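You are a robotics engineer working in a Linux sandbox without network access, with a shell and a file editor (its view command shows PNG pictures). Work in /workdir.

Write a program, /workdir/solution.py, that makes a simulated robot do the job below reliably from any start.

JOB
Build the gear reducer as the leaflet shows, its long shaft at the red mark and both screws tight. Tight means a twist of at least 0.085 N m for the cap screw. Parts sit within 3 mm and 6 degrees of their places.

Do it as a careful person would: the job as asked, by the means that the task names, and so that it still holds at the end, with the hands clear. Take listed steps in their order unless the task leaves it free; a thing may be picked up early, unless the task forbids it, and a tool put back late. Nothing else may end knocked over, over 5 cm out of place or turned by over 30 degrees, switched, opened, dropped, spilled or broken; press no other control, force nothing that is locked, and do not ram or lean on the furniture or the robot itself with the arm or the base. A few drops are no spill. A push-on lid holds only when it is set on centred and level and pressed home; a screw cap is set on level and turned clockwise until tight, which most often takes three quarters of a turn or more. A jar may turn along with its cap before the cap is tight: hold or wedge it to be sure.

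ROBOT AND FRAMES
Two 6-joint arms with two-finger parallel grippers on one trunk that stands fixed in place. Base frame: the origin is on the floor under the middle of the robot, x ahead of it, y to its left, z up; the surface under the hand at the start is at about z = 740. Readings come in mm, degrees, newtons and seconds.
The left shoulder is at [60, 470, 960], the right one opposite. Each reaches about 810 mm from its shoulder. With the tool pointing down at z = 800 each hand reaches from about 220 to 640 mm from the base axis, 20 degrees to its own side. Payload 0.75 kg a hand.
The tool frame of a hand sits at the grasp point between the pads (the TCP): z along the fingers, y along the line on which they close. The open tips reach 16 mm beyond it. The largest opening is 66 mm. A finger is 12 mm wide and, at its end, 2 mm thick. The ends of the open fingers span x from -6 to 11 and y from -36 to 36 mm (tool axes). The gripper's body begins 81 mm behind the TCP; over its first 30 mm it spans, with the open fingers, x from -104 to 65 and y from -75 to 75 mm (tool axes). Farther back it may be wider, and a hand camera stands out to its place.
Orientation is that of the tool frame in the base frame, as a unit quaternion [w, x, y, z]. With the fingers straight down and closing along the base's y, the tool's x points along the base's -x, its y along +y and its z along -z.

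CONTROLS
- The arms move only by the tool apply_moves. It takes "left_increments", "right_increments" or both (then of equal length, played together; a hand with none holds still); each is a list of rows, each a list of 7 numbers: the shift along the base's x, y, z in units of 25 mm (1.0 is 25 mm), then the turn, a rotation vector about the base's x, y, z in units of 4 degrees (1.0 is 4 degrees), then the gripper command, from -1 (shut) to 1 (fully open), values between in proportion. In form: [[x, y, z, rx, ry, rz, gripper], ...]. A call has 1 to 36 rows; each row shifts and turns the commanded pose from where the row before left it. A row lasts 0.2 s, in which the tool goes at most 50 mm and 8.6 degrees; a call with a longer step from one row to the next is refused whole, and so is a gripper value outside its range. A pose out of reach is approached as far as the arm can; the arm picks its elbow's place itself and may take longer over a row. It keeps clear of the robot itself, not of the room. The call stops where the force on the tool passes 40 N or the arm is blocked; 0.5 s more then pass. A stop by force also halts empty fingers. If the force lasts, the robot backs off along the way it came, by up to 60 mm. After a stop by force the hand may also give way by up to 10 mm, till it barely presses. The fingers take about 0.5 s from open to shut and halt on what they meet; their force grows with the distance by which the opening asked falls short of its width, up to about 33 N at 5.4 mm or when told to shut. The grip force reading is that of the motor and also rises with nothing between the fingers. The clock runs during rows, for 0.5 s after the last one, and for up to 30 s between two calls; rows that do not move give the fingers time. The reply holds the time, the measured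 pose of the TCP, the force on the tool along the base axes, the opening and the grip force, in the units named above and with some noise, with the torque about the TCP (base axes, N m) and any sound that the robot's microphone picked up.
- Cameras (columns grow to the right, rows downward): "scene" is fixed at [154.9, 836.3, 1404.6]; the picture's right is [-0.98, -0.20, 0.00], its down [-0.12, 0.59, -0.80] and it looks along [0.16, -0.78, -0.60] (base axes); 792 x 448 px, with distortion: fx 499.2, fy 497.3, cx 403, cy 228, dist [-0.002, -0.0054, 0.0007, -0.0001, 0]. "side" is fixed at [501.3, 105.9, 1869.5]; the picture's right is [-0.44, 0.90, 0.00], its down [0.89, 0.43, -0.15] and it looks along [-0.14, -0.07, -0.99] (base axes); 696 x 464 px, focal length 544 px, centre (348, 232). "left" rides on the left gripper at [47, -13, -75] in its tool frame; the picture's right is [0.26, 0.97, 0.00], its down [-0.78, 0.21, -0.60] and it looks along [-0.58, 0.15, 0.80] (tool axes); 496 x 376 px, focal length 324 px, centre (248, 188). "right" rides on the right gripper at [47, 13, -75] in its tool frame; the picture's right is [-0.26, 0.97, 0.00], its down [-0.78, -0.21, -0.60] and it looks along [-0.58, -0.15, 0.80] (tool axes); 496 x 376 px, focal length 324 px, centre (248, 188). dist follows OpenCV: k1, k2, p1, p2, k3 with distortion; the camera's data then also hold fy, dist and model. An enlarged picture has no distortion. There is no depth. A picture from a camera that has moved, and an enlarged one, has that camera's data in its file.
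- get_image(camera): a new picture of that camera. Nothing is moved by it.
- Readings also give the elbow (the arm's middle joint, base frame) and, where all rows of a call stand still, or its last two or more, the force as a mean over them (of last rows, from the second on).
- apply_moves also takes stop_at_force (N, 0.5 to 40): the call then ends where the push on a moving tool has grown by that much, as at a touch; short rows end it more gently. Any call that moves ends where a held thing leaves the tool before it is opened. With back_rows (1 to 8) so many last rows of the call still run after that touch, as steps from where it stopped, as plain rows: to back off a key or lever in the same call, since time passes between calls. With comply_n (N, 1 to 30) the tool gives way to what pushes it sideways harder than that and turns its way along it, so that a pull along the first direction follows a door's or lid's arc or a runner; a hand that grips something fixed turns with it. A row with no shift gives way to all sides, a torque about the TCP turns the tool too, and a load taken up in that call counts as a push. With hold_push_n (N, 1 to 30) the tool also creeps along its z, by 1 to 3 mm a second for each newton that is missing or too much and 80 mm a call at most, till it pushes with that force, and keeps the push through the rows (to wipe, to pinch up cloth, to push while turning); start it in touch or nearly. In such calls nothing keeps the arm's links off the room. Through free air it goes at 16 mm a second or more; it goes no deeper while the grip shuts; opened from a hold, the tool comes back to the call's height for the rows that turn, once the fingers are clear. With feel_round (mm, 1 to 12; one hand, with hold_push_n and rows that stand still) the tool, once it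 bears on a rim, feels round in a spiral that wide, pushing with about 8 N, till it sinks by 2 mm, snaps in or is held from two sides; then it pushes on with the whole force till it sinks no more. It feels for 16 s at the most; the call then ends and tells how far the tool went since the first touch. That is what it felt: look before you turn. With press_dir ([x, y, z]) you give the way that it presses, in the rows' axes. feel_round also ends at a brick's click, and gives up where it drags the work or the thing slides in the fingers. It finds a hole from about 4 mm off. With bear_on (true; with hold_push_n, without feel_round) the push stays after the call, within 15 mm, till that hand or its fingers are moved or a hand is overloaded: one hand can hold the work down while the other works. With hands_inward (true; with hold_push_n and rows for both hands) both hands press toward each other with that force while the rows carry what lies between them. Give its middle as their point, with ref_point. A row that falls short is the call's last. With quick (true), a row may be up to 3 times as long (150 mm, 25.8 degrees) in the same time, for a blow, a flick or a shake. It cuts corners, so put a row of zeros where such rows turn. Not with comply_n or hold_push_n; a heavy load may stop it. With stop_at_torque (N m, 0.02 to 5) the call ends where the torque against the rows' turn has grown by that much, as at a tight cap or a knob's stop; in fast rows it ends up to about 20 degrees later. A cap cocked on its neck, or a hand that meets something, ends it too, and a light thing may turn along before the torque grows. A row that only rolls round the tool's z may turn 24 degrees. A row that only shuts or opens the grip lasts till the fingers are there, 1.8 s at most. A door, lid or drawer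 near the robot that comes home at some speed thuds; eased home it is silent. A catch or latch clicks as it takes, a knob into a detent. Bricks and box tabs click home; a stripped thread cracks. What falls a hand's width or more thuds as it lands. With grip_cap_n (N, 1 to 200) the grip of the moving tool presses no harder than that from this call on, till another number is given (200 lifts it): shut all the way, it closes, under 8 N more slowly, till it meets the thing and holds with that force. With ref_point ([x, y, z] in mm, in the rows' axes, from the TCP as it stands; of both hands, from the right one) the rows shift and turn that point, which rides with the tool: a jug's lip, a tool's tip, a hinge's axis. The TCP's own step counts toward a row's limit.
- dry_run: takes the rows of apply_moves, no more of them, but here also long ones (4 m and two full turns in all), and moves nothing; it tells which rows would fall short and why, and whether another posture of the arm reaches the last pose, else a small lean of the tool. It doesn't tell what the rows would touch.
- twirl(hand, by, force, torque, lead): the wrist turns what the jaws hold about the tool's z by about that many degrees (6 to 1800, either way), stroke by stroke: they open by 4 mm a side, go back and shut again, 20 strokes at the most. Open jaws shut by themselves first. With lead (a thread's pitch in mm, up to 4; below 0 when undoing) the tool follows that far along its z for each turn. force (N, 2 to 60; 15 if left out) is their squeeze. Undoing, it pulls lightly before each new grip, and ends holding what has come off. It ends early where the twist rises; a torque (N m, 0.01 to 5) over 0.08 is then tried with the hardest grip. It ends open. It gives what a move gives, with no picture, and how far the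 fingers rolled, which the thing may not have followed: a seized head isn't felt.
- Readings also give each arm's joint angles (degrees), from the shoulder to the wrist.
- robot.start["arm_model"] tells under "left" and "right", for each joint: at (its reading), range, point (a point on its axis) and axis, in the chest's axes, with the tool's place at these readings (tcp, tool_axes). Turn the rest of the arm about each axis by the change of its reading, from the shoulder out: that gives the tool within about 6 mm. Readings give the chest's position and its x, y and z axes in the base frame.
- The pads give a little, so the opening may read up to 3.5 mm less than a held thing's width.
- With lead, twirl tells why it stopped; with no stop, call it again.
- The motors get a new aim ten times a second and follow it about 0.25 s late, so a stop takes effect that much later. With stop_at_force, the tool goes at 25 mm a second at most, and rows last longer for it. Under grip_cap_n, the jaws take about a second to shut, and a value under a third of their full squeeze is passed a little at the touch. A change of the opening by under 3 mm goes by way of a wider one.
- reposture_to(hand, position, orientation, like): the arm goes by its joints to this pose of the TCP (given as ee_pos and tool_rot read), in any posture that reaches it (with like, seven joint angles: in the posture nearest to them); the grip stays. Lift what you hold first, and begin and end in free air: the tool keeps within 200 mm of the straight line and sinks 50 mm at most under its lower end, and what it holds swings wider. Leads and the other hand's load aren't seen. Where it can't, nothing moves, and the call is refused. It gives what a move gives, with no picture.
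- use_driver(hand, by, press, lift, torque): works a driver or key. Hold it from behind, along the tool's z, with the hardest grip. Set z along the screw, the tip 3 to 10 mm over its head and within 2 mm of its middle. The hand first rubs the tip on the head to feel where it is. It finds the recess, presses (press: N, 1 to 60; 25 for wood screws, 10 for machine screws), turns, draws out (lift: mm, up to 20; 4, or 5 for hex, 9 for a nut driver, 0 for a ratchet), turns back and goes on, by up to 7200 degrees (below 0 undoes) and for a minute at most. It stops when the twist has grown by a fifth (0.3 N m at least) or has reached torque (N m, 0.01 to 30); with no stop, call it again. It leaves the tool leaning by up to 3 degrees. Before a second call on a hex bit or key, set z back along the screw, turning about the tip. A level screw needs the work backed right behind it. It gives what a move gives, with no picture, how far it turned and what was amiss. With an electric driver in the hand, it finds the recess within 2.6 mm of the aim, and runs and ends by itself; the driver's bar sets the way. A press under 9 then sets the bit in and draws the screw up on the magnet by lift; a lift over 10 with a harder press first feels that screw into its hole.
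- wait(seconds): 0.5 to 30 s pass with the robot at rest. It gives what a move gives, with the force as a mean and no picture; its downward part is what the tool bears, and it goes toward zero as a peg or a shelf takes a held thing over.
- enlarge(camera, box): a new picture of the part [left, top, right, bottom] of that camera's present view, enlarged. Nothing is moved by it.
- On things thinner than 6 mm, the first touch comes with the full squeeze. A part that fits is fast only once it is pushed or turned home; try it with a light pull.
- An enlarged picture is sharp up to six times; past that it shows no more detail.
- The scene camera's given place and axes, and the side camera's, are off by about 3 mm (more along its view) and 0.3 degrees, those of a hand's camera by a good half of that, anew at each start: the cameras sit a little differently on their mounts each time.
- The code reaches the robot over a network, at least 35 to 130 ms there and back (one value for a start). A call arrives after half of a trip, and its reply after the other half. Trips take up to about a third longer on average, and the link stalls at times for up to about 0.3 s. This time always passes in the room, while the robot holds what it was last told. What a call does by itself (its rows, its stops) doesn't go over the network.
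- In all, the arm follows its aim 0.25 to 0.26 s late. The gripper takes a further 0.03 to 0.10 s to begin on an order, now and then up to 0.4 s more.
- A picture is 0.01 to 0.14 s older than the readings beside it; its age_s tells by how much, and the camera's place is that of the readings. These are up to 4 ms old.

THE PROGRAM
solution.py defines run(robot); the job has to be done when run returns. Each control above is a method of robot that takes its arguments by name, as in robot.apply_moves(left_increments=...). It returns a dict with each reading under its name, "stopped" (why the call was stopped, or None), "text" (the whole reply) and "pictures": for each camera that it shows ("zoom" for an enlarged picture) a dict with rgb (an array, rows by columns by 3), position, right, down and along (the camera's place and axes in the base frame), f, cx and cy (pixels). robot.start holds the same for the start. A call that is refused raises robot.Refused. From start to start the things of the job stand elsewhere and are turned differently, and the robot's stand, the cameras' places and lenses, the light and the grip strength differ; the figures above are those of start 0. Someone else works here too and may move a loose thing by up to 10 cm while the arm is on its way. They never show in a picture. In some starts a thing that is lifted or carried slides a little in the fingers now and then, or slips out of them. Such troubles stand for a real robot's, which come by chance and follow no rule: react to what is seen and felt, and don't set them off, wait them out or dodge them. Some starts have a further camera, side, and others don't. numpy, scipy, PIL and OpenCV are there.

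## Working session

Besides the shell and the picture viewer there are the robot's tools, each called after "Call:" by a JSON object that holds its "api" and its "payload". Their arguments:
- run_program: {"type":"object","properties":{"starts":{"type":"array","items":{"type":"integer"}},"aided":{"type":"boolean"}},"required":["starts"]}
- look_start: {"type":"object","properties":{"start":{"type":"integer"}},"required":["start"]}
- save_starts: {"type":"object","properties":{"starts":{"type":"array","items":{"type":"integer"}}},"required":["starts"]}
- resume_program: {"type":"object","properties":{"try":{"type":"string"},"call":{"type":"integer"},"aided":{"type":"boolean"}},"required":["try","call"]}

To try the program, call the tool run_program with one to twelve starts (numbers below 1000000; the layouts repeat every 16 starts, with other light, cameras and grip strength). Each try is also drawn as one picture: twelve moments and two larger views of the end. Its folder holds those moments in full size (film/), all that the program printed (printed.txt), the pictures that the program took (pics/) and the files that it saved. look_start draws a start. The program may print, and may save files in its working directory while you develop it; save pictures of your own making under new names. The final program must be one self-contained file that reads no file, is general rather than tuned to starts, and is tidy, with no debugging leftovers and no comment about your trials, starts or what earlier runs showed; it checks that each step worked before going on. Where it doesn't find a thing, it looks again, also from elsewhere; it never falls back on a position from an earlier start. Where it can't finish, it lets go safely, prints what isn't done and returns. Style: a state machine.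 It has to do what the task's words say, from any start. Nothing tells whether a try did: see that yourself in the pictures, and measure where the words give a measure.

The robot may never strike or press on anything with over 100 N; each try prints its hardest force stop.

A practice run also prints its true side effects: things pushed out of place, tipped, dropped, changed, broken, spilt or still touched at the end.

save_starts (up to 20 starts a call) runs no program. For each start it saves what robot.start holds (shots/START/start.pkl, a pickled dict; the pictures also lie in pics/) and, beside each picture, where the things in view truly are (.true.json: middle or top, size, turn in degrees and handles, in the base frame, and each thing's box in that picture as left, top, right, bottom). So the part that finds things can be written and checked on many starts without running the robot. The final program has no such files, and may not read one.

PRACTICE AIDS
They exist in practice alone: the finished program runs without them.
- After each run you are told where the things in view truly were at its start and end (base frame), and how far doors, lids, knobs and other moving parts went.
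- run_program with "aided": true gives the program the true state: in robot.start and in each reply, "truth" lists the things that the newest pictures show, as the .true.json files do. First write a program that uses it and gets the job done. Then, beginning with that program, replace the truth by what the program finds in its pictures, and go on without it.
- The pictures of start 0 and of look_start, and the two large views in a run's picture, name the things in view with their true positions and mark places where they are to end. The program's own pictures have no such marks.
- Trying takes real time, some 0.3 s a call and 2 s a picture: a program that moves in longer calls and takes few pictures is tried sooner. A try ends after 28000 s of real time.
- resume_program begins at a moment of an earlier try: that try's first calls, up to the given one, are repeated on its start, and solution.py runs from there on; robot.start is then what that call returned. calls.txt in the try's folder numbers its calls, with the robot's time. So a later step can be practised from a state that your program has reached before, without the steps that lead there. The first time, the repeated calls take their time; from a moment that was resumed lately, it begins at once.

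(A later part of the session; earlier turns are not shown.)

```bash
cd /workdir; cat src/55_finding.py
```

```text
# ---------------------------------------------------------------- finding things

STANDING = (1, 1, 90, 20, 20, 4)
LYING = (8, 8, 8, 10, 10, 10)
NOTICED = (BEARING, BLUE_HOUSING, GREEN_HOUSING, SMALL_GEAR, LARGE_GEAR, WHEEL)  # even where they aren't looked for


def is_upright(T):
    return tilt_of(T) < 45


def middle_of(thing):
    return carry(thing.pose, [[0, 0, thing.shape.height / 2]])[0]


def either_way(thing):
    """Its pose and, if it is lying, that pose rolled a little and with the ends swapped."""
    if is_upright(thing.pose):
        return thing.pose
    return about(middle_of(thing), spin(np.array([0, 0, 180, 180]))) @ thing.pose @ spin(np.array([0, 30, 0, 30]))


def oriented(view, shape, T):
    """Of the poses that look like T by the shape's own edges, the one whose bore is turned as in the picture."""
    if shape.bore:
        match = fit(view, shape.bore, T @ spin(shape.bore.turns(T)), (0.1, 0.1, 90, 1, 1, 0.1), 1, pivot=shape.height)
        turns = np.arange(-90, 90, shape.period)
        if match.quality > 0.6:
            return T @ spin(turns[np.abs(wrap(turns - yaw_of(inv(T) @ match.pose), shape.bore.period)).argmin()])
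    return T


def identify(bench, arm, view, point, options):
    """The thing that shows at the point, or None; an option is a shape, a pose in which it may rest and turns to try."""
    confirmed = []
    for shape, rest, turns in options:
        spot = carry(rest, [shape.spot])[0]
        level = bench.support(point + [0, 0, 12]) if rest is shape.lies else bench.table
        guesses = upright(view.on_level(view.pixels([point])[0], level + spot[2]), turns) @ pose(p=-spot) @ rest
        spread, pivot = (LYING, shape.spot[2]) if rest is shape.lies else (STANDING if bench.things else LOOSELY, 0.0)
        rough = fit(view, shape, guesses, spread, shape.span, pivot=pivot)
        if rough.quality > 0.4 and rough.share > 0.35:
            close = bench.look(arm, surroundings(Thing(shape, rough.pose), 12))
            match = fit(close, shape, either_way(Thing(shape, rough.pose)), spread, 6, pivot=pivot)
            match = fit(close, shape, match.pose, spread, pivot=pivot)
            say("  identify", shape.name, rough.quality, rough.share, match.quality, match.share, match.pose[:3, 3], yaw_of(match.pose), tilt_of(match.pose), show(shape.name, close, (shape, match.pose, ())))  #dev
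            if match.quality > (0.7 if rest is shape.lies else 0.6) and match.share > (0.7 if shape is BAR else 0.5):
                confirmed.append((match.count, Thing(shape, oriented(close, shape, match.pose))))
    return max(confirmed, key=lambda entry: entry[0])[1] if confirmed else None


def set_on_support(bench, thing, eye):
    """Moves a thing that was just seen along the line of sight, till it rests on what lies under it."""
    T = thing.pose
    if is_upright(T):
        level = bench.support(T[:3, 3], thing)
        if thing.shape is BAR and T[2, 3] > level + 6:
            level += STICKS.height
        thing.pose = upright(eye + (T[:3, 3] - eye) * (level - eye[2]) / (T[2, 3] - eye[2]), yaw_of(T))
    else:
        lowest = [min(carry(T, solid.corners), key=lambda corner: corner[2]) for solid in thing.shape.solids]
        gap, sight = min(point[2] - bench.support(point, thing) for point in lowest), middle_of(thing) - eye
        thing.pose = pose(p=-gap * sight / sight[2]) @ T


def register(bench, thing, wanted):
    """Enters a thing that was found: as a new one if one is missing, else as a known one that has been moved."""
    def distance(other):
        return norm(middle_of(other) - middle_of(thing))

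    twin = min(bench.all_of(thing.shape), key=distance, default=None)
    if twin and distance(twin) < (15 if thing.shape in wanted else 125):
        twin.pose = thing.pose
    elif thing.shape is BASE:
        bench.reducer.pose = thing.pose
        bench.things.append(bench.reducer)
    elif thing.shape in wanted:
        bench.things.append(thing)
        if not len(bench.area):
            bench.things += [Thing(shape, thing.pose @ T) for shape, T in COMES_WITH.get(thing.shape, [])]


def notice(bench, arm, missing):
    """Takes a picture and enters what it shows and isn't known yet; missing tells which shapes are looked for."""
    view = bench.look(arm)
    view.screens += arm.held().bodies() if arm.load else []
    show("search", view)  #dev
    seated = [Thing(thing.shape, bench.reducer.pose @ thing.pose) for thing in bench.reducer.shape.things]

    def is_new(point, things):
        reached = point[0] > 100 and min(norm(point[:2] - other.shoulder[:2]) for other in bench.arms) < 800
        known = [body for thing in things for body in thing.bodies()]
        return reached and unhidden(point[None], view.T[:3, 3], view.screens + known, 1.0)[0]

    def enter(point, options):
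        thing = identify(bench, arm, view, point, options)
        if thing:
            set_on_support(bench, thing, view.T[:3, 3])
            register(bench, thing, missing())

    for area, paint, pixel in sorted(view.patches(bench.table + 12), key=lambda patch: -patch[0]):
        point = view.on_level(pixel, bench.table)
        shapes = [shape for shape in dict.fromkeys([*missing(), *(NOTICED if bench.things else ())])
                  if shape.paint == paint and shape.patch[0] < area < shape.patch[1]]
        if shapes and is_new(point, [thing for thing in bench.things + seated
                                     if thing is not bench.reducer and paint in (thing.shape.paint, "odd")]):
            enter(point, [(shape, shape.stands, shape.turns(shape.stands)) for shape in shapes])
    for shape in missing():
        if shape.lies is not None:
            rods = (rod for rod in view.rods(bench.table + 10, shape.thickness, shape.height)
                    if is_new(view.on_level(view.pixels([rod[0]])[0], bench.table + 25), bench.things))
            for point, direction in islice(rods, 6):
                if shape in missing():
                    enter(point, [(shape, shape.lies, direction + np.array([-5, 0, 5, 175, 180, 185]))])


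def search(bench, missing, near=None, looks=24):
    """Looks over the table from one place after another, first near the point, till nothing is missing."""
    cells = np.column_stack(grid(np.arange(190, 740, 30), np.arange(-630, 631, 30), [bench.table + 10]))
    interest = np.ones(len(cells)) if near is None else 0.003 + np.exp(-norm(cells[:, :2] - near[:2], axis=1) / 70)
    options = []
    for arm in bench.arms:
        bearing, reach, pitch, turn = grid(np.arange(-72, 13, 12), (290, 390, 480), (-20, 0), (-30, 0, 30))
        bearing = bearing * np.sign(arm.shoulder[1])
        points = np.c_[arm.shoulder[:2] + reach[:, None] * unit(bearing), np.full(len(reach), bench.table + 250)]
        tools = hand_pose(points, bearing + turn, pitch)
        for tool in tools[arm.ease(tools) > 3]:
            view = bench.view_from(arm, tool)
            seen = view.inside(view.pixels(cells), 35) & (norm(cells - view.T[:3, 3], axis=1) < 480)
            seen[seen] = unhidden(cells[seen], view.T[:3, 3], finger_bodies(tool, MAX_OPENING), 7)
            options.append((arm, tool, seen))

    def gain(option):
        other, goal, covered = option
        return interest[covered].sum() / (1 + norm(goal[:3, 3] - other.tool()[:3, 3]) / 600 + 0.6 * (other is not arm))

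    for _ in range(looks):
        if not missing():
            return
        arm, tool, seen = options.pop(int(np.argmax([gain(option) for option in options])))
        arm.grip = MAX_OPENING
        bench.make_way_for(arm)
        bench.travel(arm, tool)
        notice(bench, arm, missing)
        interest[seen] *= 0.15


def sight_loose(bench, arm, thing):
    """Measures the pose of a loose thing near where it is taken to be; tells whether it is there."""
    shape, old = thing.shape, thing.pose
    view, others = bench.look(arm, surroundings(thing, 14)), bench.bodies(thing)
    turns = shape.turns(old)
    turned = about(middle_of(thing), spin(turns[(np.abs(turns) < 9.1) | (np.ptp(turns) < 60)]))
    guesses, pivot = turned[:, None] @ either_way(thing), 0.0 if is_upright(old) else shape.pinch
    for spread in ((1, 1, 90, 20, 20, 0.7), (3, 3, 90, 20, 20, 4)) if is_upright(old) else (LYING,):
        match = fit(view, shape, fit(view, shape, guesses, spread, 14, others, pivot).pose, spread, 0, others, pivot)
        if match.quality > 0.7:
            break
    T = match.pose
    level = min((old[2, 3], bench.support(T[:3, 3], thing)), key=lambda z: abs(z - T[2, 3]))
    if match.quality > 0.45 and abs(level - T[2, 3]) < 5 and tilt_of(T) < 6:
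        eye = view.T[:3, 3]
        T = upright(eye + (T[:3, 3] - eye) * (level - eye[2]) / (T[2, 3] - eye[2]), yaw_of(T))
        match = fit(view, shape, T, (0.3, 0.3, 90, 20, 20, 1), 0, others, shape.pinch)
        T = upright([*carry(match.pose, [[0, 0, shape.pinch]])[0, :2], level], yaw_of(oriented(view, shape, match.pose)))
    say("  inspect", shape.name, match.quality, match.count, to_twist(inv(old) @ match.pose), yaw_of(T), show(shape.name, view, (shape, match.pose, others)), truth_near(bench, thing))  #dev
    if match.quality < 0.48 or match.count < 14:
        return False
    thing.pose = T
    if not is_upright(T):
        set_on_support(bench, thing, view.T[:3, 3])
        thing.pose = thing.pose if norm(thing.pose[:3, 3] - T[:3, 3]) < 4 else T
    return True


def inspect(bench, arm, thing):
    """Measures a loose thing under the hand, if need be from elsewhere; takes it off the list if it isn't there."""
    if not any(sight_loose(bench, arm, thing) for _ in chain([None], other_views(bench, arm, middle_of(thing), 1))):
        bench.things.remove(thing)
        raise Lost(thing.shape, thing.pose[:3, 3], "isn't where it was")


def sight_load(bench, arm):
    """Measures how the load sits in the fingers, where it may have slid or swivelled; tells whether that worked."""
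    shape = arm.load
    slides = shift(z=-np.arange(0, shape.height - shape.pinch + 1, 5.0))
    view = bench.look(arm, np.vstack([surroundings(Thing(shape, arm.held().pose @ T), 6) for T in slides[[0, -1]]]))
    others, spread = bench.bodies(), (3, 3, 3, 2, 2, 2)

    def best(poses):
        rough = fit(view, shape, view.tool @ poses, spread, 3, others, shape.pinch)
        return fit(view, shape, rough.pose, spread, 0, others, shape.pinch)

    match = best(arm.in_hand)
    if match.quality < 0.7:
        swivels = about(PINCH, pose(rot(1, np.arange(-24, 25, 8.0))))
        other = best(swivels[:, None] @ arm.in_hand @ slides)
        match = other if other.quality > match.quality + 0.12 and other.count > match.count else match
    say("  held", match.quality, match.count, to_twist(inv(view.tool @ arm.in_hand @ shift(z=shape.pinch)) @ match.pose @ shift(z=shape.pinch)), arm.opening(), show("held", view, (shape, match.pose, others)))  #dev
    if match.quality > 0.5 and match.count > 15:
        arm.in_hand = inv(view.tool) @ match.pose
        return True
    return False


def sight_base(bench, arm, point, wide=False):
    """Measures the reducer's pose in a picture of the part round the point; tells whether enough of it showed."""
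    reducer, old = bench.reducer, bench.reducer.pose
    view = bench.look(arm, None if wide else point + box_points(-70, 70, -70, 70, -30, 0, 140))
    others = (Thing(arm.load, view.tool @ arm.in_hand).bodies() if arm.load else []) + bench.bodies(reducer)
    guess, spread = shift(z=bench.table - old[2, 3]) @ old, (0.3, 0.3, 1.5 if wide else 0.6, 4, 4, 1.2)
    match = fit(view, reducer.shape, guess, spread, 5, others)
    for span, turns in ((25, np.arange(-8, 9, 2)), (110, np.arange(-30, 31, 3))):
        if wide and match.quality < 0.6:
            rough = fit(view, reducer.shape, guess @ spin(turns), (0.3, 0.3, 9, 90, 90, 1), span, others)
            other = fit(view, reducer.shape, rough.pose, spread, 5, others)
            match = other if other.count > max(match.count, 60) else match
    say("  base", match.quality, match.count, to_twist(inv(old) @ match.pose), show("base", view, (reducer.shape, match.pose, others)))  #dev
    if match.quality > 0.5 and match.count > (18 if match.quality > 0.7 else 45):
        here, turned = carry(inv(old), [point]), spin(yaw_of(match.pose))
        reducer.pose = pose(p=(carry(match.pose, here) - carry(turned, here))[0]) @ turned
        return True
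    return False


def other_views(bench, arm, point, count):
    """Takes the arm to one place after another from which its camera sees the point."""
    for distance, turn in ((260, -35), (260, 35), (340, 0), (220, 0))[:count]:
        tools = bench.viewpoints(arm, point, (distance, distance + 40), (0, 15, 30), turn + np.array([-15, 0, 15]))
        if len(tools):
            bench.travel(arm, tools[arm.ease(tools).argmax()])
            yield


def find_reducer(bench, arm):
    """Looks for the reducer from other places, with the other hand where this one is full; gives the arm that saw it."""
    middle = bench.reducer.pose[:3, 3] + [0, 0, 40]
    for looker in sorted(bench.arms, key=lambda other: (other.load is not None, other is not arm)):
        bench.make_way_for(looker)
        if not looker.load:
            looker.grip = MAX_OPENING
        if any(sight_base(bench, looker, middle, wide=True) for _ in other_views(bench, looker, middle, 4)):
            return looker
    raise Setback("the base isn't where it was")


def sight_seated(bench, arm, step, thing):
    """Measures the pose of a thing that was let go in its place; gives its turn and shift from there, or None."""
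    reducer, shape = bench.reducer, thing.shape
    place = step.place @ spin(yaw_of(inv(reducer.pose @ step.place) @ thing.pose))
    expected = Thing(shape, reducer.pose @ place)
    view, others = bench.look(arm, surroundings(expected, 40)), bench.bodies()
    frame = fit(view, reducer.shape, reducer.pose, (0.3, 0.3, 1, 3, 3, 1), 3, expected.bodies() + bench.bodies(reducer))
    P = (frame.pose if frame.quality > 0.5 and frame.count > 30 else reducer.pose) @ place
    turned = P @ spin(shape.turns(P) if shape.period < 180 else np.zeros(1))

    def best(heights, spread):
        rough = fit(view, shape, turned[:, None] @ shift(z=heights), spread, 2, others, shape.pinch)
        return fit(view, shape, rough.pose, spread, 0, others, shape.pinch)

    match = seated = best([0.0], (1, 1, 5, 1.5, 1.5, 1))
    free = best(np.arange(0, step.entry + 3, 4.0), (4, 4, 5, 2, 2, 4))
    if free.quality > seated.quality + 0.1 and free.count > seated.count:
        match = free
    miss = to_twist(inv(P) @ match.pose)
    say("  seated", frame.quality, frame.count, "|", seated.quality, seated.count, to_twist(inv(P) @ seated.pose), "|", free.quality, free.count, to_twist(inv(P) @ free.pose), show("check", view, (shape, match.pose, others), (reducer.shape, frame.pose, expected.bodies())), truth_near(bench, thing))  #dev
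    if match.quality < 0.5 or match.count < 14:
        return None
    thing.pose = expected.pose @ inv(P) @ match.pose
    return miss


def check_seated(bench, arm, step, thing):
    """Whether a thing that was let go sits in its place; where the first picture leaves a doubt, more are taken."""
    place = bench.reducer.pose @ step.place
    views, doubts = other_views(bench, arm, place[:3, 3] + [0, 0, thing.shape.height], 3), 0
    for _ in chain([None], views):
        miss = sight_seated(bench, arm, step, thing)
        if miss is None:
            continue
        if abs(miss[5]) < step.slop and norm(miss[3:5]) < 3.5 and norm(miss[:2]) < 3.5:
            top = carry(thing.pose, [[0, 0, thing.shape.height]])[0]
            thing.pose = upright([*top[:2], place[2, 3]], yaw_of(thing.pose))
            return True
        doubts += 1
        if doubts > 1:
            break
    return False


def sight_part(bench, arm, thing):
    """Measures anew a thing in the reducer, which may have turned, leant over or, being a screw, sunk."""
    reducer, shape = bench.reducer, thing.shape
    guess = Thing(shape, reducer.pose @ thing.pose)
    points = surroundings(guess, 8)
    points[:, 2] = np.maximum(points[:, 2], points[:, 2].max() - 30)
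    view = bench.look(arm, points)
    others = [(reducer.pose @ T, solid) for other in [Thing(BASE, np.eye(4))] + reducer.shape.things
              if other is not thing for T, solid in other.bodies()] + (arm.held().bodies() if arm.load else [])
    heights = np.array([-2.0, 0.0, 2.0]) if shape is SCREW else np.zeros(1)
    guesses = guess.pose @ spin(shape.turns(guess.pose) if shape.period < 180 else np.zeros(1))[:, None] @ shift(z=heights)
    spread = (0.5, 0.5, 5, 2, 2, 0.5 + heights[-1])
    match = fit(view, shape, guesses, spread, 3, others, shape.height)
    match = fit(view, shape, match.pose, spread, 0, others, shape.height)
    T = inv(reducer.pose) @ match.pose
    say("   part", shape.name, match.quality, match.count, carry(T, [[0, 0, shape.height]])[0], yaw_of(T), "was", thing.pose[:2, 3], yaw_of(thing.pose), show("part", view, (shape, match.pose, others)))  #dev
    quality, count = (0.7, 25) if isinstance(shape, Shaft) else (0.55, 14)
    if match.quality > quality and match.count > count:
        level = max(T[2, 3], SCREW_SEAT - 1) if shape is SCREW else thing.pose[2, 3]
        thing.pose = upright([*carry(T, [[0, 0, shape.height]])[0, :2], level], yaw_of(T))
```

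```bash
cd /workdir; cat src/60_plan.py
```

```text
# ---------------------------------------------------------------- the leaflet's steps, and how to hold things for them

class Step:
    """A shape's place on the base, and the catches at which it may hang on its way down.

    A catch is a level, the method of Fitting that gets past it, and the size of that method's steps."""

    def __init__(self, shape, along, level, catches, play=2.5, pushes=3, slop=2.8, yaw=0.0):
        self.shape, self.along, self.place = shape, along, upright([along, 0, level], yaw)
        self.catches = [(height - level, cure, size) for height, cure, size in catches]
        self.entry = self.catches[0][0]
        self.hold = min(height for height, cure, _ in self.catches if cure != "mesh")  # past this, it is safe to let go
        self.play = play      # it is let go at most this far above its place,
        self.pushes = pushes  # or after so many pushes that get it no farther,
        self.slop = slop      # and must then be seen at most this far above or below

    def __str__(self):
        return "seating a %s, %+.0f mm along the base" % (self.shape.name, self.along)

    def mouths(self, assembly, height):
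        """What it has to go into or over at that height above its place."""
        return [assembly.mouth(along, self.place[2, 3] + height) for along in (Base.seats if self.shape is BAR else [self.along])]

    def mates(self, assembly):
        """The seated things that it has to fit."""
        return [thing for _, thing in self.mouths(assembly, self.entry) + [(None, assembly.partner(self))] if thing]

    def pose(self, reducer):
        """The pose in which it is to be seated; a gear's bore has to match its shaft."""
        return reducer.pose @ self.place @ spin(yaw_of(self.mates(reducer.shape)[0].pose) if self.shape.bore else 0.0)

    def offset(self, reducer, height):
        """How far the mouths at that height lie off its place."""
        middle = np.mean([point for point, _ in self.mouths(reducer.shape, height)], 0)
        return reducer.pose[:2, :2] @ (middle[:2] - self.place[:2, 3])


class Tightening:
    def __init__(self, along):
        self.shape, self.along = SCREW, along
        self.turned = 0.0  # degrees so far
        self.stops = 0     # strokes that have ended at the twist of a tight screw

    def __str__(self):
        return "tightening the screw %+.0f mm along the base" % self.along


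def leaflet():
    first, middle, last = Base.seats
    housings = list(zip((BLUE_HOUSING, GREEN_HOUSING, BLUE_HOUSING), Base.seats))
    foot, lower, upper, posts, top = 24.0, 43.0, 65.0, Base.height, Base.height + BAR.height
    long, short, flats = (foot + LONG_SHAFT.height, "seek", 2), (foot + SHORT_SHAFT.height, "seek", 2), (foot + 64.5, "swing", 8)
    teeth, lip = Gear.disc + 0.5, (long[0] - BAR.height, "seek", 2)
    return ([Step(shape, x, Base.plate, [(18.8, "corner", 8)], play=2.2, slop=1.7, yaw=90) for shape, x in housings]
            + [Step(BEARING, x, 28.4, [(Base.plate + shape.height, "seek", 0.8)], play=3, pushes=1, slop=2.2) for shape, x in housings]
            + [Step(shape, x, foot, [(40, "seek", 1.5)], slop=5)
               for shape, x in zip((LONG_SHAFT, SHORT_SHAFT, STEPPED_SHAFT), Base.seats)]
            + [Step(SMALL_GEAR, first, lower, [long, short, flats]),
               Step(LARGE_GEAR, middle, lower, [short, flats, (lower + teeth, "mesh", 2)]),
               Step(SMALL_GEAR, middle, upper, [short, flats]),
               Step(LARGE_GEAR, last, upper, [short, flats, (upper + teeth, "mesh", 2)]),
               Step(BAR, 0, posts, [long, lip, short], slop=3.5)]
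            + [Step(SCREW, x, SCREW_SEAT + THREAD, [(top, "seek", 1.2), (posts, "seek", 1.5)], play=3.5, pushes=1, slop=5)
               for x in Base.posts]
            + [Tightening(x) for x in Base.posts]
            + [Step(WHEEL, first, 108, [(long[0] - 2, "swing", 35)], pushes=4)])


SCREW_SEAT = Base.height + BAR.height - SCREW.shank  # the level of a tight screw's tip
THREAD = 6.5  # how far a screw stands out when it rests on the start of its thread
PITCHES, HEADINGS = np.arange(-35, 91, 5.0), np.arange(0, 360, 10.0)
GAP, RELEASE_GAP = 7.0, 4.0  # between each open finger and the thing
HOVER = 18.0  # how far over the first catch a held thing is lined up
HAND_OVER = 3.0  # what setting a thing down and taking it again adds to the strain of a plan


def hand_on(shape, T, heading, pitch):
    """The tool on a thing at T; the heading counts from the thing's own turn."""
    point = carry(T, [[0, 0, shape.pinch]])[0]
    lean = np.clip(PLATFORM[0] + 55 - point[0], 0, 14) if shape is BAR else 0.0  # away from the robot's stand
    return pinching(point, rot(1, lean) @ T[:3, :3] @ hand_pose(0, heading, pitch)[..., :3, :3])


def squared(shape, in_hand):
    """A pose in the tool frame, after the closing fingers have set the thing square and in their middle."""
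    point, axis = carry(in_hand, [[0, 0, shape.pinch]])[0], in_hand[:3, 2]
    return shift(y=-point[1]) @ about(point, from_twist(np.r_[np.degrees(np.cross(axis, axis * [1, 0, 1])), 0, 0, 0])) @ in_hand


def overhang(thing):
    """How far a thing rises above the point at which it is gripped."""
    return surroundings(thing, 0)[:, 2].max() - carry(thing.pose, [[0, 0, thing.shape.pinch]])[0, 2]


def every_grip(shape, T):
    """The tool poses on a thing at T, by pitch (rows) and heading."""
    pitch, heading = np.meshgrid(PITCHES, HEADINGS, indexing="ij")
    return hand_on(shape, T, heading, pitch)


def strain(arm, tools, rise):
    """How awkward it is for the arm to be at the tool poses, and up to rise above them; infinite out of reach."""
    ease = np.minimum(arm.ease(tools), arm.ease(shift(z=rise) @ tools))
    turned = tools @ pose(DOWN)
    askew = wrap(yaw_of(turned) - arm.bearing(tools[..., :3, 3]))
    return np.where(ease > 0, (tilt_of(turned) / 25) ** 2 + (askew / 80) ** 2 + np.maximum(0, 2 - ease / 10) ** 2, np.inf)


def awkwardness(bench, arm, tools, rise, points, without=None):
    """The strain, and more where the points of the hand have little room or something has gone wrong before."""
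    costs = strain(arm, tools, rise)
    for mishap in bench.mishaps:
        apart = to_twist((inv(mishap) @ tools).reshape(-1, 4, 4)) / [20, 20, 30, 25, 25, 25]
        costs += 3 * np.exp(-(apart ** 2).sum(1)).reshape(costs.shape)
    usable = np.isfinite(costs)
    room = bench.clearance(tools[usable], points, 9, without)
    costs[usable] += np.where(room < 0.7, np.inf, (3 - room / 3) ** 2 / 2)
    return costs


def taking(bench, arm, thing, without=None):
    """The awkwardness of every grip on a thing; the fingers have to close along a level line, and on its flats."""
    shape, tools = thing.shape, every_grip(thing.shape, thing.pose)
    usable = np.abs(tools[..., 2, 1]) < (0.25 if shape is BAR else 0.15)
    usable &= (HEADINGS % shape.grips == 0) | (not is_upright(thing.pose))
    costs = np.full(usable.shape, np.inf)
    costs[usable] = awkwardness(bench, arm, tools[usable], 35, hand_points(shape.width + 2 * GAP), without)
    return costs


def putting(bench, arm, step, tools):
    """The awkwardness of tool poses at a step's place; their last axis goes once round it."""
    costs = awkwardness(bench, arm, tools, step.entry + HOVER, hand_points(step.shape.width + 2 * RELEASE_GAP, False))
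    swing = int(max(size for _, _, size in step.catches) // 8)
    return costs + sum(2.0 * np.isinf(np.roll(costs, k, -1)) for k in range(-swing, swing + 1))


def setting_down(bench, arm, shape, tools, without=None):
    return awkwardness(bench, arm, tools, 35, hand_points(shape.width + 2 * GAP), without)


def pair(shape, take, put):
    """The best way to take and to put at one pitch: its cost, the pitch's row and the two headings' columns."""
    total = np.where((HEADINGS[:, None] - HEADINGS) % shape.fits == 0, take[:, :, None] + put[:, None, :], np.inf)
    return (total.min(), *np.unravel_index(total.argmin(), total.shape))


def outside(spots, points):
    """How far, seen from above, the spots lie outside the hull of the points."""
    outline = ConvexHull(points[:, :2]).equations
    return (spots[..., :2] @ outline[:, :2].T + outline[:, 2]).max(-1)


def room_at(bench, shape, spots, without=None):
    return np.min([outside(spots, carry(T, solid.corners)) for T, solid in bench.bodies(without)], 0) - min(shape.radius, 45)


def free_spots(bench, shape, without=None):
    """Places on the table with room for the shape, and what the lack of more room costs at each."""
    spots = np.column_stack(grid(np.arange(200, 700, 25), np.arange(-600, 601, 25), [bench.table]))
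    spots = spots[outside(spots, bench.area) < -min(shape.radius, 45) / 3]
    room = room_at(bench, shape, spots, without)
    return spots[room > 12], (np.maximum(0, 70 - room[room > 12]) / 30) ** 2


def likely_spots(spots, costs, count):
    """The cheapest spots that lie some way from each other."""
    chosen = []
    for k in np.argsort(costs)[:np.isfinite(costs).sum()]:
        if len(chosen) < count and all(norm(spots[k] - other) > 60 for other in chosen):
            chosen.append(spots[k])
    return chosen


class Leg:
    """An arm takes a thing with a grip, to its place or, where there is a spot, to that spot on the table."""

    def __init__(self, cost, arm, thing, row, column, spot=None):
        self.cost, self.arm, self.thing, self.spot = cost, arm, thing, spot
        self.pitch, self.heading = PITCHES[row], HEADINGS[column]

    def tool(self):
        return hand_on(self.thing.shape, self.thing.pose, self.heading, self.pitch)


def legs_by_a_spot(bench, shape, thing, first, take, second, put):
    """Legs that bring the thing to where it can be taken again, by the second arm, and put in its place."""
    spots, costs = free_spots(bench, shape, thing)
    for arm, other_end in ((first, take), (second, put)):
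        tools = hand_pose(spots[:, None] + [0, 0, shape.pinch], arm.bearing(spots)[:, None], PITCHES)
        costs = costs + (strain(arm, tools, 35) + other_end.min(1)).min(1)
    for spot in likely_spots(spots, costs, 3):
        down, up = (setting_down(bench, arm, shape, every_grip(shape, pose(p=spot)), thing) for arm in (first, second))
        for k in np.flatnonzero(HEADINGS < shape.fits):
            cost, row, column, _ = pair(shape, take, np.roll(down, -k, 1))
            cost += pair(shape, np.roll(up, -k, 1), put)[0] + HAND_OVER * (2 if shape is SCREW else 1)
            yield Leg(cost, first, thing, row, column, upright(spot, HEADINGS[k]))


def laid(shape, spot):
    """The poses in which a rod may be laid on the spot."""
    return upright(spot, HEADINGS[::3]) @ shift(x=-shape.height / 2) @ shape.lies


def legs_to_turn(bench, thing, first, take, second, put):
    """Legs that lay a fallen rod down again, so that the second arm can take it from its upper end."""
    shape = thing.shape
    spots, costs = free_spots(bench, shape, thing)
    costs = costs + sum(strain(arm, hand_pose(spots, arm.bearing(spots), 0), 35) for arm in (first, second))
    put = np.where(PITCHES[:, None] < 50, np.minimum(put, 15), put)  # with such a grip it can be stood on the table
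    for spot in likely_spots(spots, costs, 4):
        for P in laid(shape, spot):
            down, up = (taking(bench, arm, Thing(shape, P), thing) for arm in (first, second))
            cost, row, column, _ = pair(shape, take, down)
            yield Leg(cost + pair(shape, up, put)[0] + HAND_OVER, first, thing, row, column, P)


def best_leg(bench, step):
    """The next leg toward doing the step, or None; a thing that lies loose on the base is taken first."""
    shape, footprint = step.shape, surroundings(bench.reducer, 0)
    things = [thing for thing in bench.all_of(shape) if outside(middle_of(thing), footprint) < 0] or bench.all_of(shape)
    puts = {arm: putting(bench, arm, step, every_grip(shape, step.pose(bench.reducer))) for arm in bench.arms}
    takes = {(arm, thing): taking(bench, arm, thing) for arm in bench.arms for thing in things}
    legs = []
    for (arm, thing), take in takes.items():
        cost, row, column, _ = pair(shape, take, puts[arm])
        legs.append(Leg(cost, arm, thing, row, column))
    first, thing = min(takes, key=lambda key: takes[key].min())
    second = min(puts, key=lambda arm: puts[arm].min())
    if shape is not BAR and takes[first, thing].min() + puts[second].min() + HAND_OVER < min(leg.cost for leg in legs):
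        legs += legs_by_a_spot(bench, shape, thing, first, takes[first, thing], second, puts[second])
    if not is_upright(thing.pose) and np.isinf(min(leg.cost for leg in legs)):
        for arm in bench.arms:
            legs += legs_to_turn(bench, thing, first, takes[first, thing], arm, puts[arm] + HAND_OVER * (arm is not second))
    return min((leg for leg in legs if np.isfinite(leg.cost)), key=lambda leg: leg.cost, default=None)


def aim_at_place(bench, arm, step):
    """The turn about the vertical with which the arm had best seat its load, or None if it can't."""
    costs = putting(bench, arm, step, step.pose(bench.reducer) @ spin(HEADINGS) @ inv(arm.in_hand))
    costs[HEADINGS % step.shape.fits > 0] = np.inf
    return HEADINGS[costs.argmin()] if np.isfinite(costs.min()) else None


def aim_at_table(bench, arm, spot=None):
    """The pose in which the arm had best set its load down, on the spot if it can; or None."""
    shape = arm.load
    spots, costs = free_spots(bench, shape)
    costs = costs + strain(arm, upright(spots[:, None], HEADINGS[::3]) @ inv(arm.in_hand), 35).min(1)
    choices = [upright(point, HEADINGS) for point in likely_spots(spots, costs, 4)]
    if shape.lies is not None:
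        near = likely_spots(spots, norm(spots - arm.tool()[:3, 3], axis=1), 4)
        choices += [(laid(shape, point)[:, None] @ spin(HEADINGS)).reshape(-1, 4, 4) for point in near]
    if spot is not None:
        choices.insert(0, spot @ spin(HEADINGS[HEADINGS % shape.fits == 0]))
    for poses in choices:
        poses = poses[np.abs((poses @ inv(arm.in_hand))[:, 2, 1]) < 0.3]
        costs = awkwardness(bench, arm, poses @ inv(arm.in_hand), 35, hand_points(shape.width + 2 * RELEASE_GAP, False))
        if np.isfinite(costs).any():
            return poses[costs.argmin()]
    return None


def vantage(bench, arm, tool, point, mates=()):
    """A pose near the tool's, with the load above all of the reducer, from which the mates and much round the point show."""
    reducer = bench.reducer
    ahead = np.r_[unit(yaw_of(tool @ pose(DOWN))), 0]
    lowest = carry(tool, bench.moving_points(arm))[:, 2].min()
    back, side, up = grid((0, 40, 80, 130, 190), (-100, -45, 0, 45, 100), max(bench.table + 135 - lowest, 0) + np.array([0, 30]))
    tools = pose(p=np.outer(-back, ahead) + np.outer(side, np.cross([0, 0, 1], ahead)) + np.outer(up, [0, 0, 1])) @ tool
    points = carry(reducer.pose, own_edges(reducer.shape, carry(inv(reducer.pose), [(tools[0] @ arm.lens())[:3, 3]])[0])[:, :3])
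    weights = np.where(norm(points[:, :2] - point[:2], axis=1) < 80, 1.0, 0.4)
    tops = [carry(reducer.pose @ thing.pose, [[0, 0, thing.shape.height - down] for down in (0, 15)]) for thing in mates]
    scores = 20 * np.minimum(arm.ease(tools) - 2, 0) - np.hypot(back, side) / 3 - up / 3
    scores += 5 * (bench.clearance(tools, bench.moving_points(arm), 12) - 12)
    for k, option in enumerate(tools):
        view = bench.view_from(arm, option)
        load = Thing(arm.load, option @ arm.in_hand).bodies() if arm.load else []
        seen, *shown = (view.inside(view.pixels(some)) & unhidden(some, view.T[:3, 3], view.screens + load, margin)
                        for some, margin in [(points, 1)] + [(top, 7) for top in tops])
        scores[k] += min(weights[seen].sum(), 140) + 25 * np.sum(shown)
    return tools[scores.argmax()]


Strokes = namedtuple("Strokes", "arm pitch first last")  # each goes from the first heading to the last


def stroke_plan(bench, head):
    """The strokes with which a screw's head is best turned; None if no arm reaches it."""
    options = []
    for arm in bench.arms:
        for pitch in np.arange(0, 56, 5.0):
            headings = arm.bearing(head) + np.arange(-140, 141, 5.0)
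            tools = hand_pose(head, headings, pitch)
            ease = np.minimum(arm.ease(tools), arm.ease(shift(z=12) @ tools))
            ease[ease > 0] *= bench.clearance(tools[ease > 0], hand_points(SCREW.width + 2 * RELEASE_GAP, False), 5) > 2
            for margin in (0, 4, 8):
                ends = np.flatnonzero(np.diff(np.r_[0, ease > margin, 0])).reshape(-1, 2)
                options += [(headings[b - 1] - headings[a] - 1.5 * pitch + 10 * margin,
                             Strokes(arm, pitch, headings[b - 1], headings[a])) for a, b in ends if b - a > 4]
    return max(options, key=lambda option: option[0])[1] if options else None
```

```bash
cd /workdir; cat src/70_fitting.py
```

```text
# ---------------------------------------------------------------- fitting a held thing into its place

DIPS = 12  # at one catch


class Fitting:
    """Takes what the arm holds down to its place, the pose P, past the catches of the step.

    Each of the ways past a catch (seek, corner, swing, mesh) tells whether it worked."""

    def __init__(self, bench, arm, step, P):
        self.bench, self.arm, self.step, self.P = bench, arm, step, P
        self.offset = np.zeros(2)  # of the mouth that it goes for
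        self.trim = np.zeros(2)    # what seeking has added to that
        self.landed = np.zeros(2)  # where, counted from the mouth, the last dip came down

    def miss(self):
        """How far the held thing is from its place."""
        return self.arm.held().pose[:3, 3] - self.P[:3, 3]

    def where(self): return np.r_[turn_of(self.arm.held().pose @ inv(self.P)), self.miss() - [*self.offset, 0]]  #dev
    def height(self):
        return self.miss()[2]

    def is_past(self, level):
        return self.height() < level - np.clip(0.3 * level, 2.1, 3.5)

    def goes_past(self, level):
        """Whether the thing has passed the catch; where that is in doubt, it is pushed a little farther."""
        if self.height() < level - 1 and not self.is_past(level):
            self.move(max(level - 8, -3), 2)
            say("     more", self.where(), self.arm.force())  #dev
        return self.is_past(level)

    def tool_at(self, height):
        return shift(*(self.offset + self.trim), height) @ self.P @ inv(self.arm.in_hand)

    def follow(self, tools, speed, turn):
        if self.arm.follow(self.arm.joints(tools), speed, turn, free=False):
            raise Jam("the %s was stopped on its way in" % self.step.shape.name)

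    def move(self, height, speed):
        self.follow(self.arm.straight(self.tool_at(height)), speed, 7)

    def dip(self, level, attempt=0):
        """Comes down on the catch from just above; tells whether the thing went past."""
        if self.height() > self.step.entry + HOVER / 2:
            self.arm.line(self.tool_at(level + 5), 7)
            self.arm.settle(self.tool_at(level + 2.5), 0.8)
        elif attempt or self.height() > level + 6:
            if attempt:
                self.move(level + 4.5, 4)
            if attempt % 3 == 2:
                sight_load(self.bench, self.arm)
            self.move(level + 3, 6)
        before = self.miss()
        was = self.where()  #dev
        self.move(level - 4.5 - min(attempt, 1), 2)
        self.landed = (0.65 * before + 0.35 * self.miss())[:2] - self.offset
        say("   dip", attempt, level, self.trim, was, self.where(), self.arm.force())  #dev
        return self.goes_past(level)

    def seek(self, level, capture):
        """Dips at one spot after another, each time where the mouth most likely is."""
        spots = capture * np.column_stack(grid(np.linspace(-3, 3, 25), np.linspace(-3, 3, 25)))
        chance, drifts = np.exp(-0.5 * (norm(spots, axis=1) / capture) ** 2), []
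        for attempt in range(DIPS):
            if self.dip(level, attempt):
                return True
            drifts.append(self.landed - self.trim)
            chance *= 1 - 0.8 * np.exp(-(norm(spots - self.landed, axis=1) / capture) ** 2)
            self.trim = np.clip(spots[chance.argmax()] - np.sum(drifts[-4:], 0) / (len(drifts[-4:]) + 0.5), -7, 7)
        return False

    def way_by_corner(self, corner, level, tilt):
        """Tool poses: the flange's corner tilted down over the pocket, in it, against its walls, and level again."""
        outward = self.P[:3, :2] @ np.sign(corner)
        turn = tilt * np.cross([0, 0, 1], outward) / norm(outward)
        tip = carry(self.P, [[*corner, 0]])[0]
        return np.array([pose(p=reach * outward + [0, 0, height]) @ about(tip, from_twist(np.r_[share * turn, 0, 0, 0]))
                         for reach, height, share in ((-3.5, level + 4, 1), (-3.5, 0.5, 1), (4, 0, 1), (4, -2.5, 0))]) @ self.tool_at(0)

    def corner(self, level, tilt):
        """Lets two walls of a pocket guide the flange into it."""
        arm, shape = self.arm, self.step.shape

        def cost(corner):
            return awkwardness(self.bench, arm, self.way_by_corner(corner, level, tilt)[1:3], 10, hand_points(shape.width, False)).sum()

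        for corner in sorted(shape.corners, key=cost):
            above, *rest = self.way_by_corner(corner, level, tilt)
            arm.line(above, 7, turn=3)
            arm.settle(above, 1.5)
            for tool in rest:
                self.follow(arm.straight(tool), 2.5, 2)
                say("   corner", np.sign(corner), to_twist(inv(tool @ arm.in_hand) @ arm.held().pose), arm.force())  #dev
            sight_load(self.bench, arm)
            say("   cornered", self.where())  #dev
            if self.is_past(level) and tilt_of(arm.held().pose) < 2.5:
                self.move(-1, 3)
                return True
            self.move(level + 10, 4)
        return False

    def room_to_turn(self, level):
        """How far the hand can swing round the thing, clockwise (negative) and the other way."""
        ends = []
        for turns in np.outer([-1, 1], np.arange(0, 76, 5.0)):
            tools = about(self.P[:3, 3], spin(turns)) @ self.tool_at(level)
            room = self.bench.clearance(tools, hand_points(self.step.shape.width, False), 10)
            fine = (self.arm.ease(tools) > 0) & (room > min(3, room[0] - 0.5))
            ends.append(turns[max(np.argmin(np.r_[fine, False]) - 1, 0)])
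        return ends

    def swing(self, level, angle):
        """Turns the thing to and fro while it bears lightly on the flats, farther each time, till it drops over them."""
        if self.dip(level):
            return True
        for attempt, wanted in enumerate(angle * np.array([1, -2, 4, -8, 8, -8, 8])):
            turn = np.clip(wanted, *self.room_to_turn(level))
            axis = self.P[:3, 3] + [*(self.offset + self.trim), 0]
            self.follow(about(axis, spin(np.linspace(0, turn, 9)[1:])) @ self.tool_at(level - 3.5), 10, 4)
            self.P = self.P @ spin(turn)
            say("   swung", turn, self.where(), self.arm.force())  #dev
            if self.goes_past(level):
                return True
            if attempt:
                self.trim = 1.5 * unit(137.0 * attempt) * (attempt > 1)
                if self.dip(level, attempt):
                    return True
        return False

    def mesh(self, level, angle):
        """Turns the gear, with its shaft, till its teeth stand over the gaps of its partner's."""
        reducer, shape = self.bench.reducer, self.step.shape
        partner = reducer.shape.partner(self.step)
        gap = shape.period / 2 - yaw_of(partner.pose) * shape.period / partner.shape.period
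        gap += np.degrees(((inv(reducer.pose) @ self.arm.held().pose)[1, 3] - partner.pose[1, 3]) / shape.radius)
        meshing = self.P @ spin(wrap(gap - yaw_of(inv(reducer.pose) @ self.P), shape.period))
        self.offset, self.trim = self.miss()[:2], 1.5 * reducer.pose[:2, 0]
        for attempt, turn in enumerate(angle * np.array([0, 1, -1, 2, -2, 0.5, -0.5, 1.5, -1.5, 0])):
            if self.height() < level + 2:
                self.move(level + 3, 4)
            self.P = meshing @ spin(turn)
            if self.dip(level, attempt):
                self.trim = np.zeros(2)
                return True
        return False

    def push_home(self):
        stalls = 0
        while self.height() > self.step.play and stalls < self.step.pushes:
            before = self.height()
            self.move(max(before - 9, -2) - 1.5 * stalls, 4)
            say("   down", self.where(), self.arm.force())  #dev
            if self.height() > max(before - 1.5, self.step.play):
                stalls += 1
                sight_load(self.bench, self.arm)

    def run(self):
        for level, cure, size in self.step.catches:
            self.offset = self.step.offset(self.bench.reducer, level)
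            if not self.is_past(level) and not getattr(self, cure)(level, size):
                return
        self.push_home()
```

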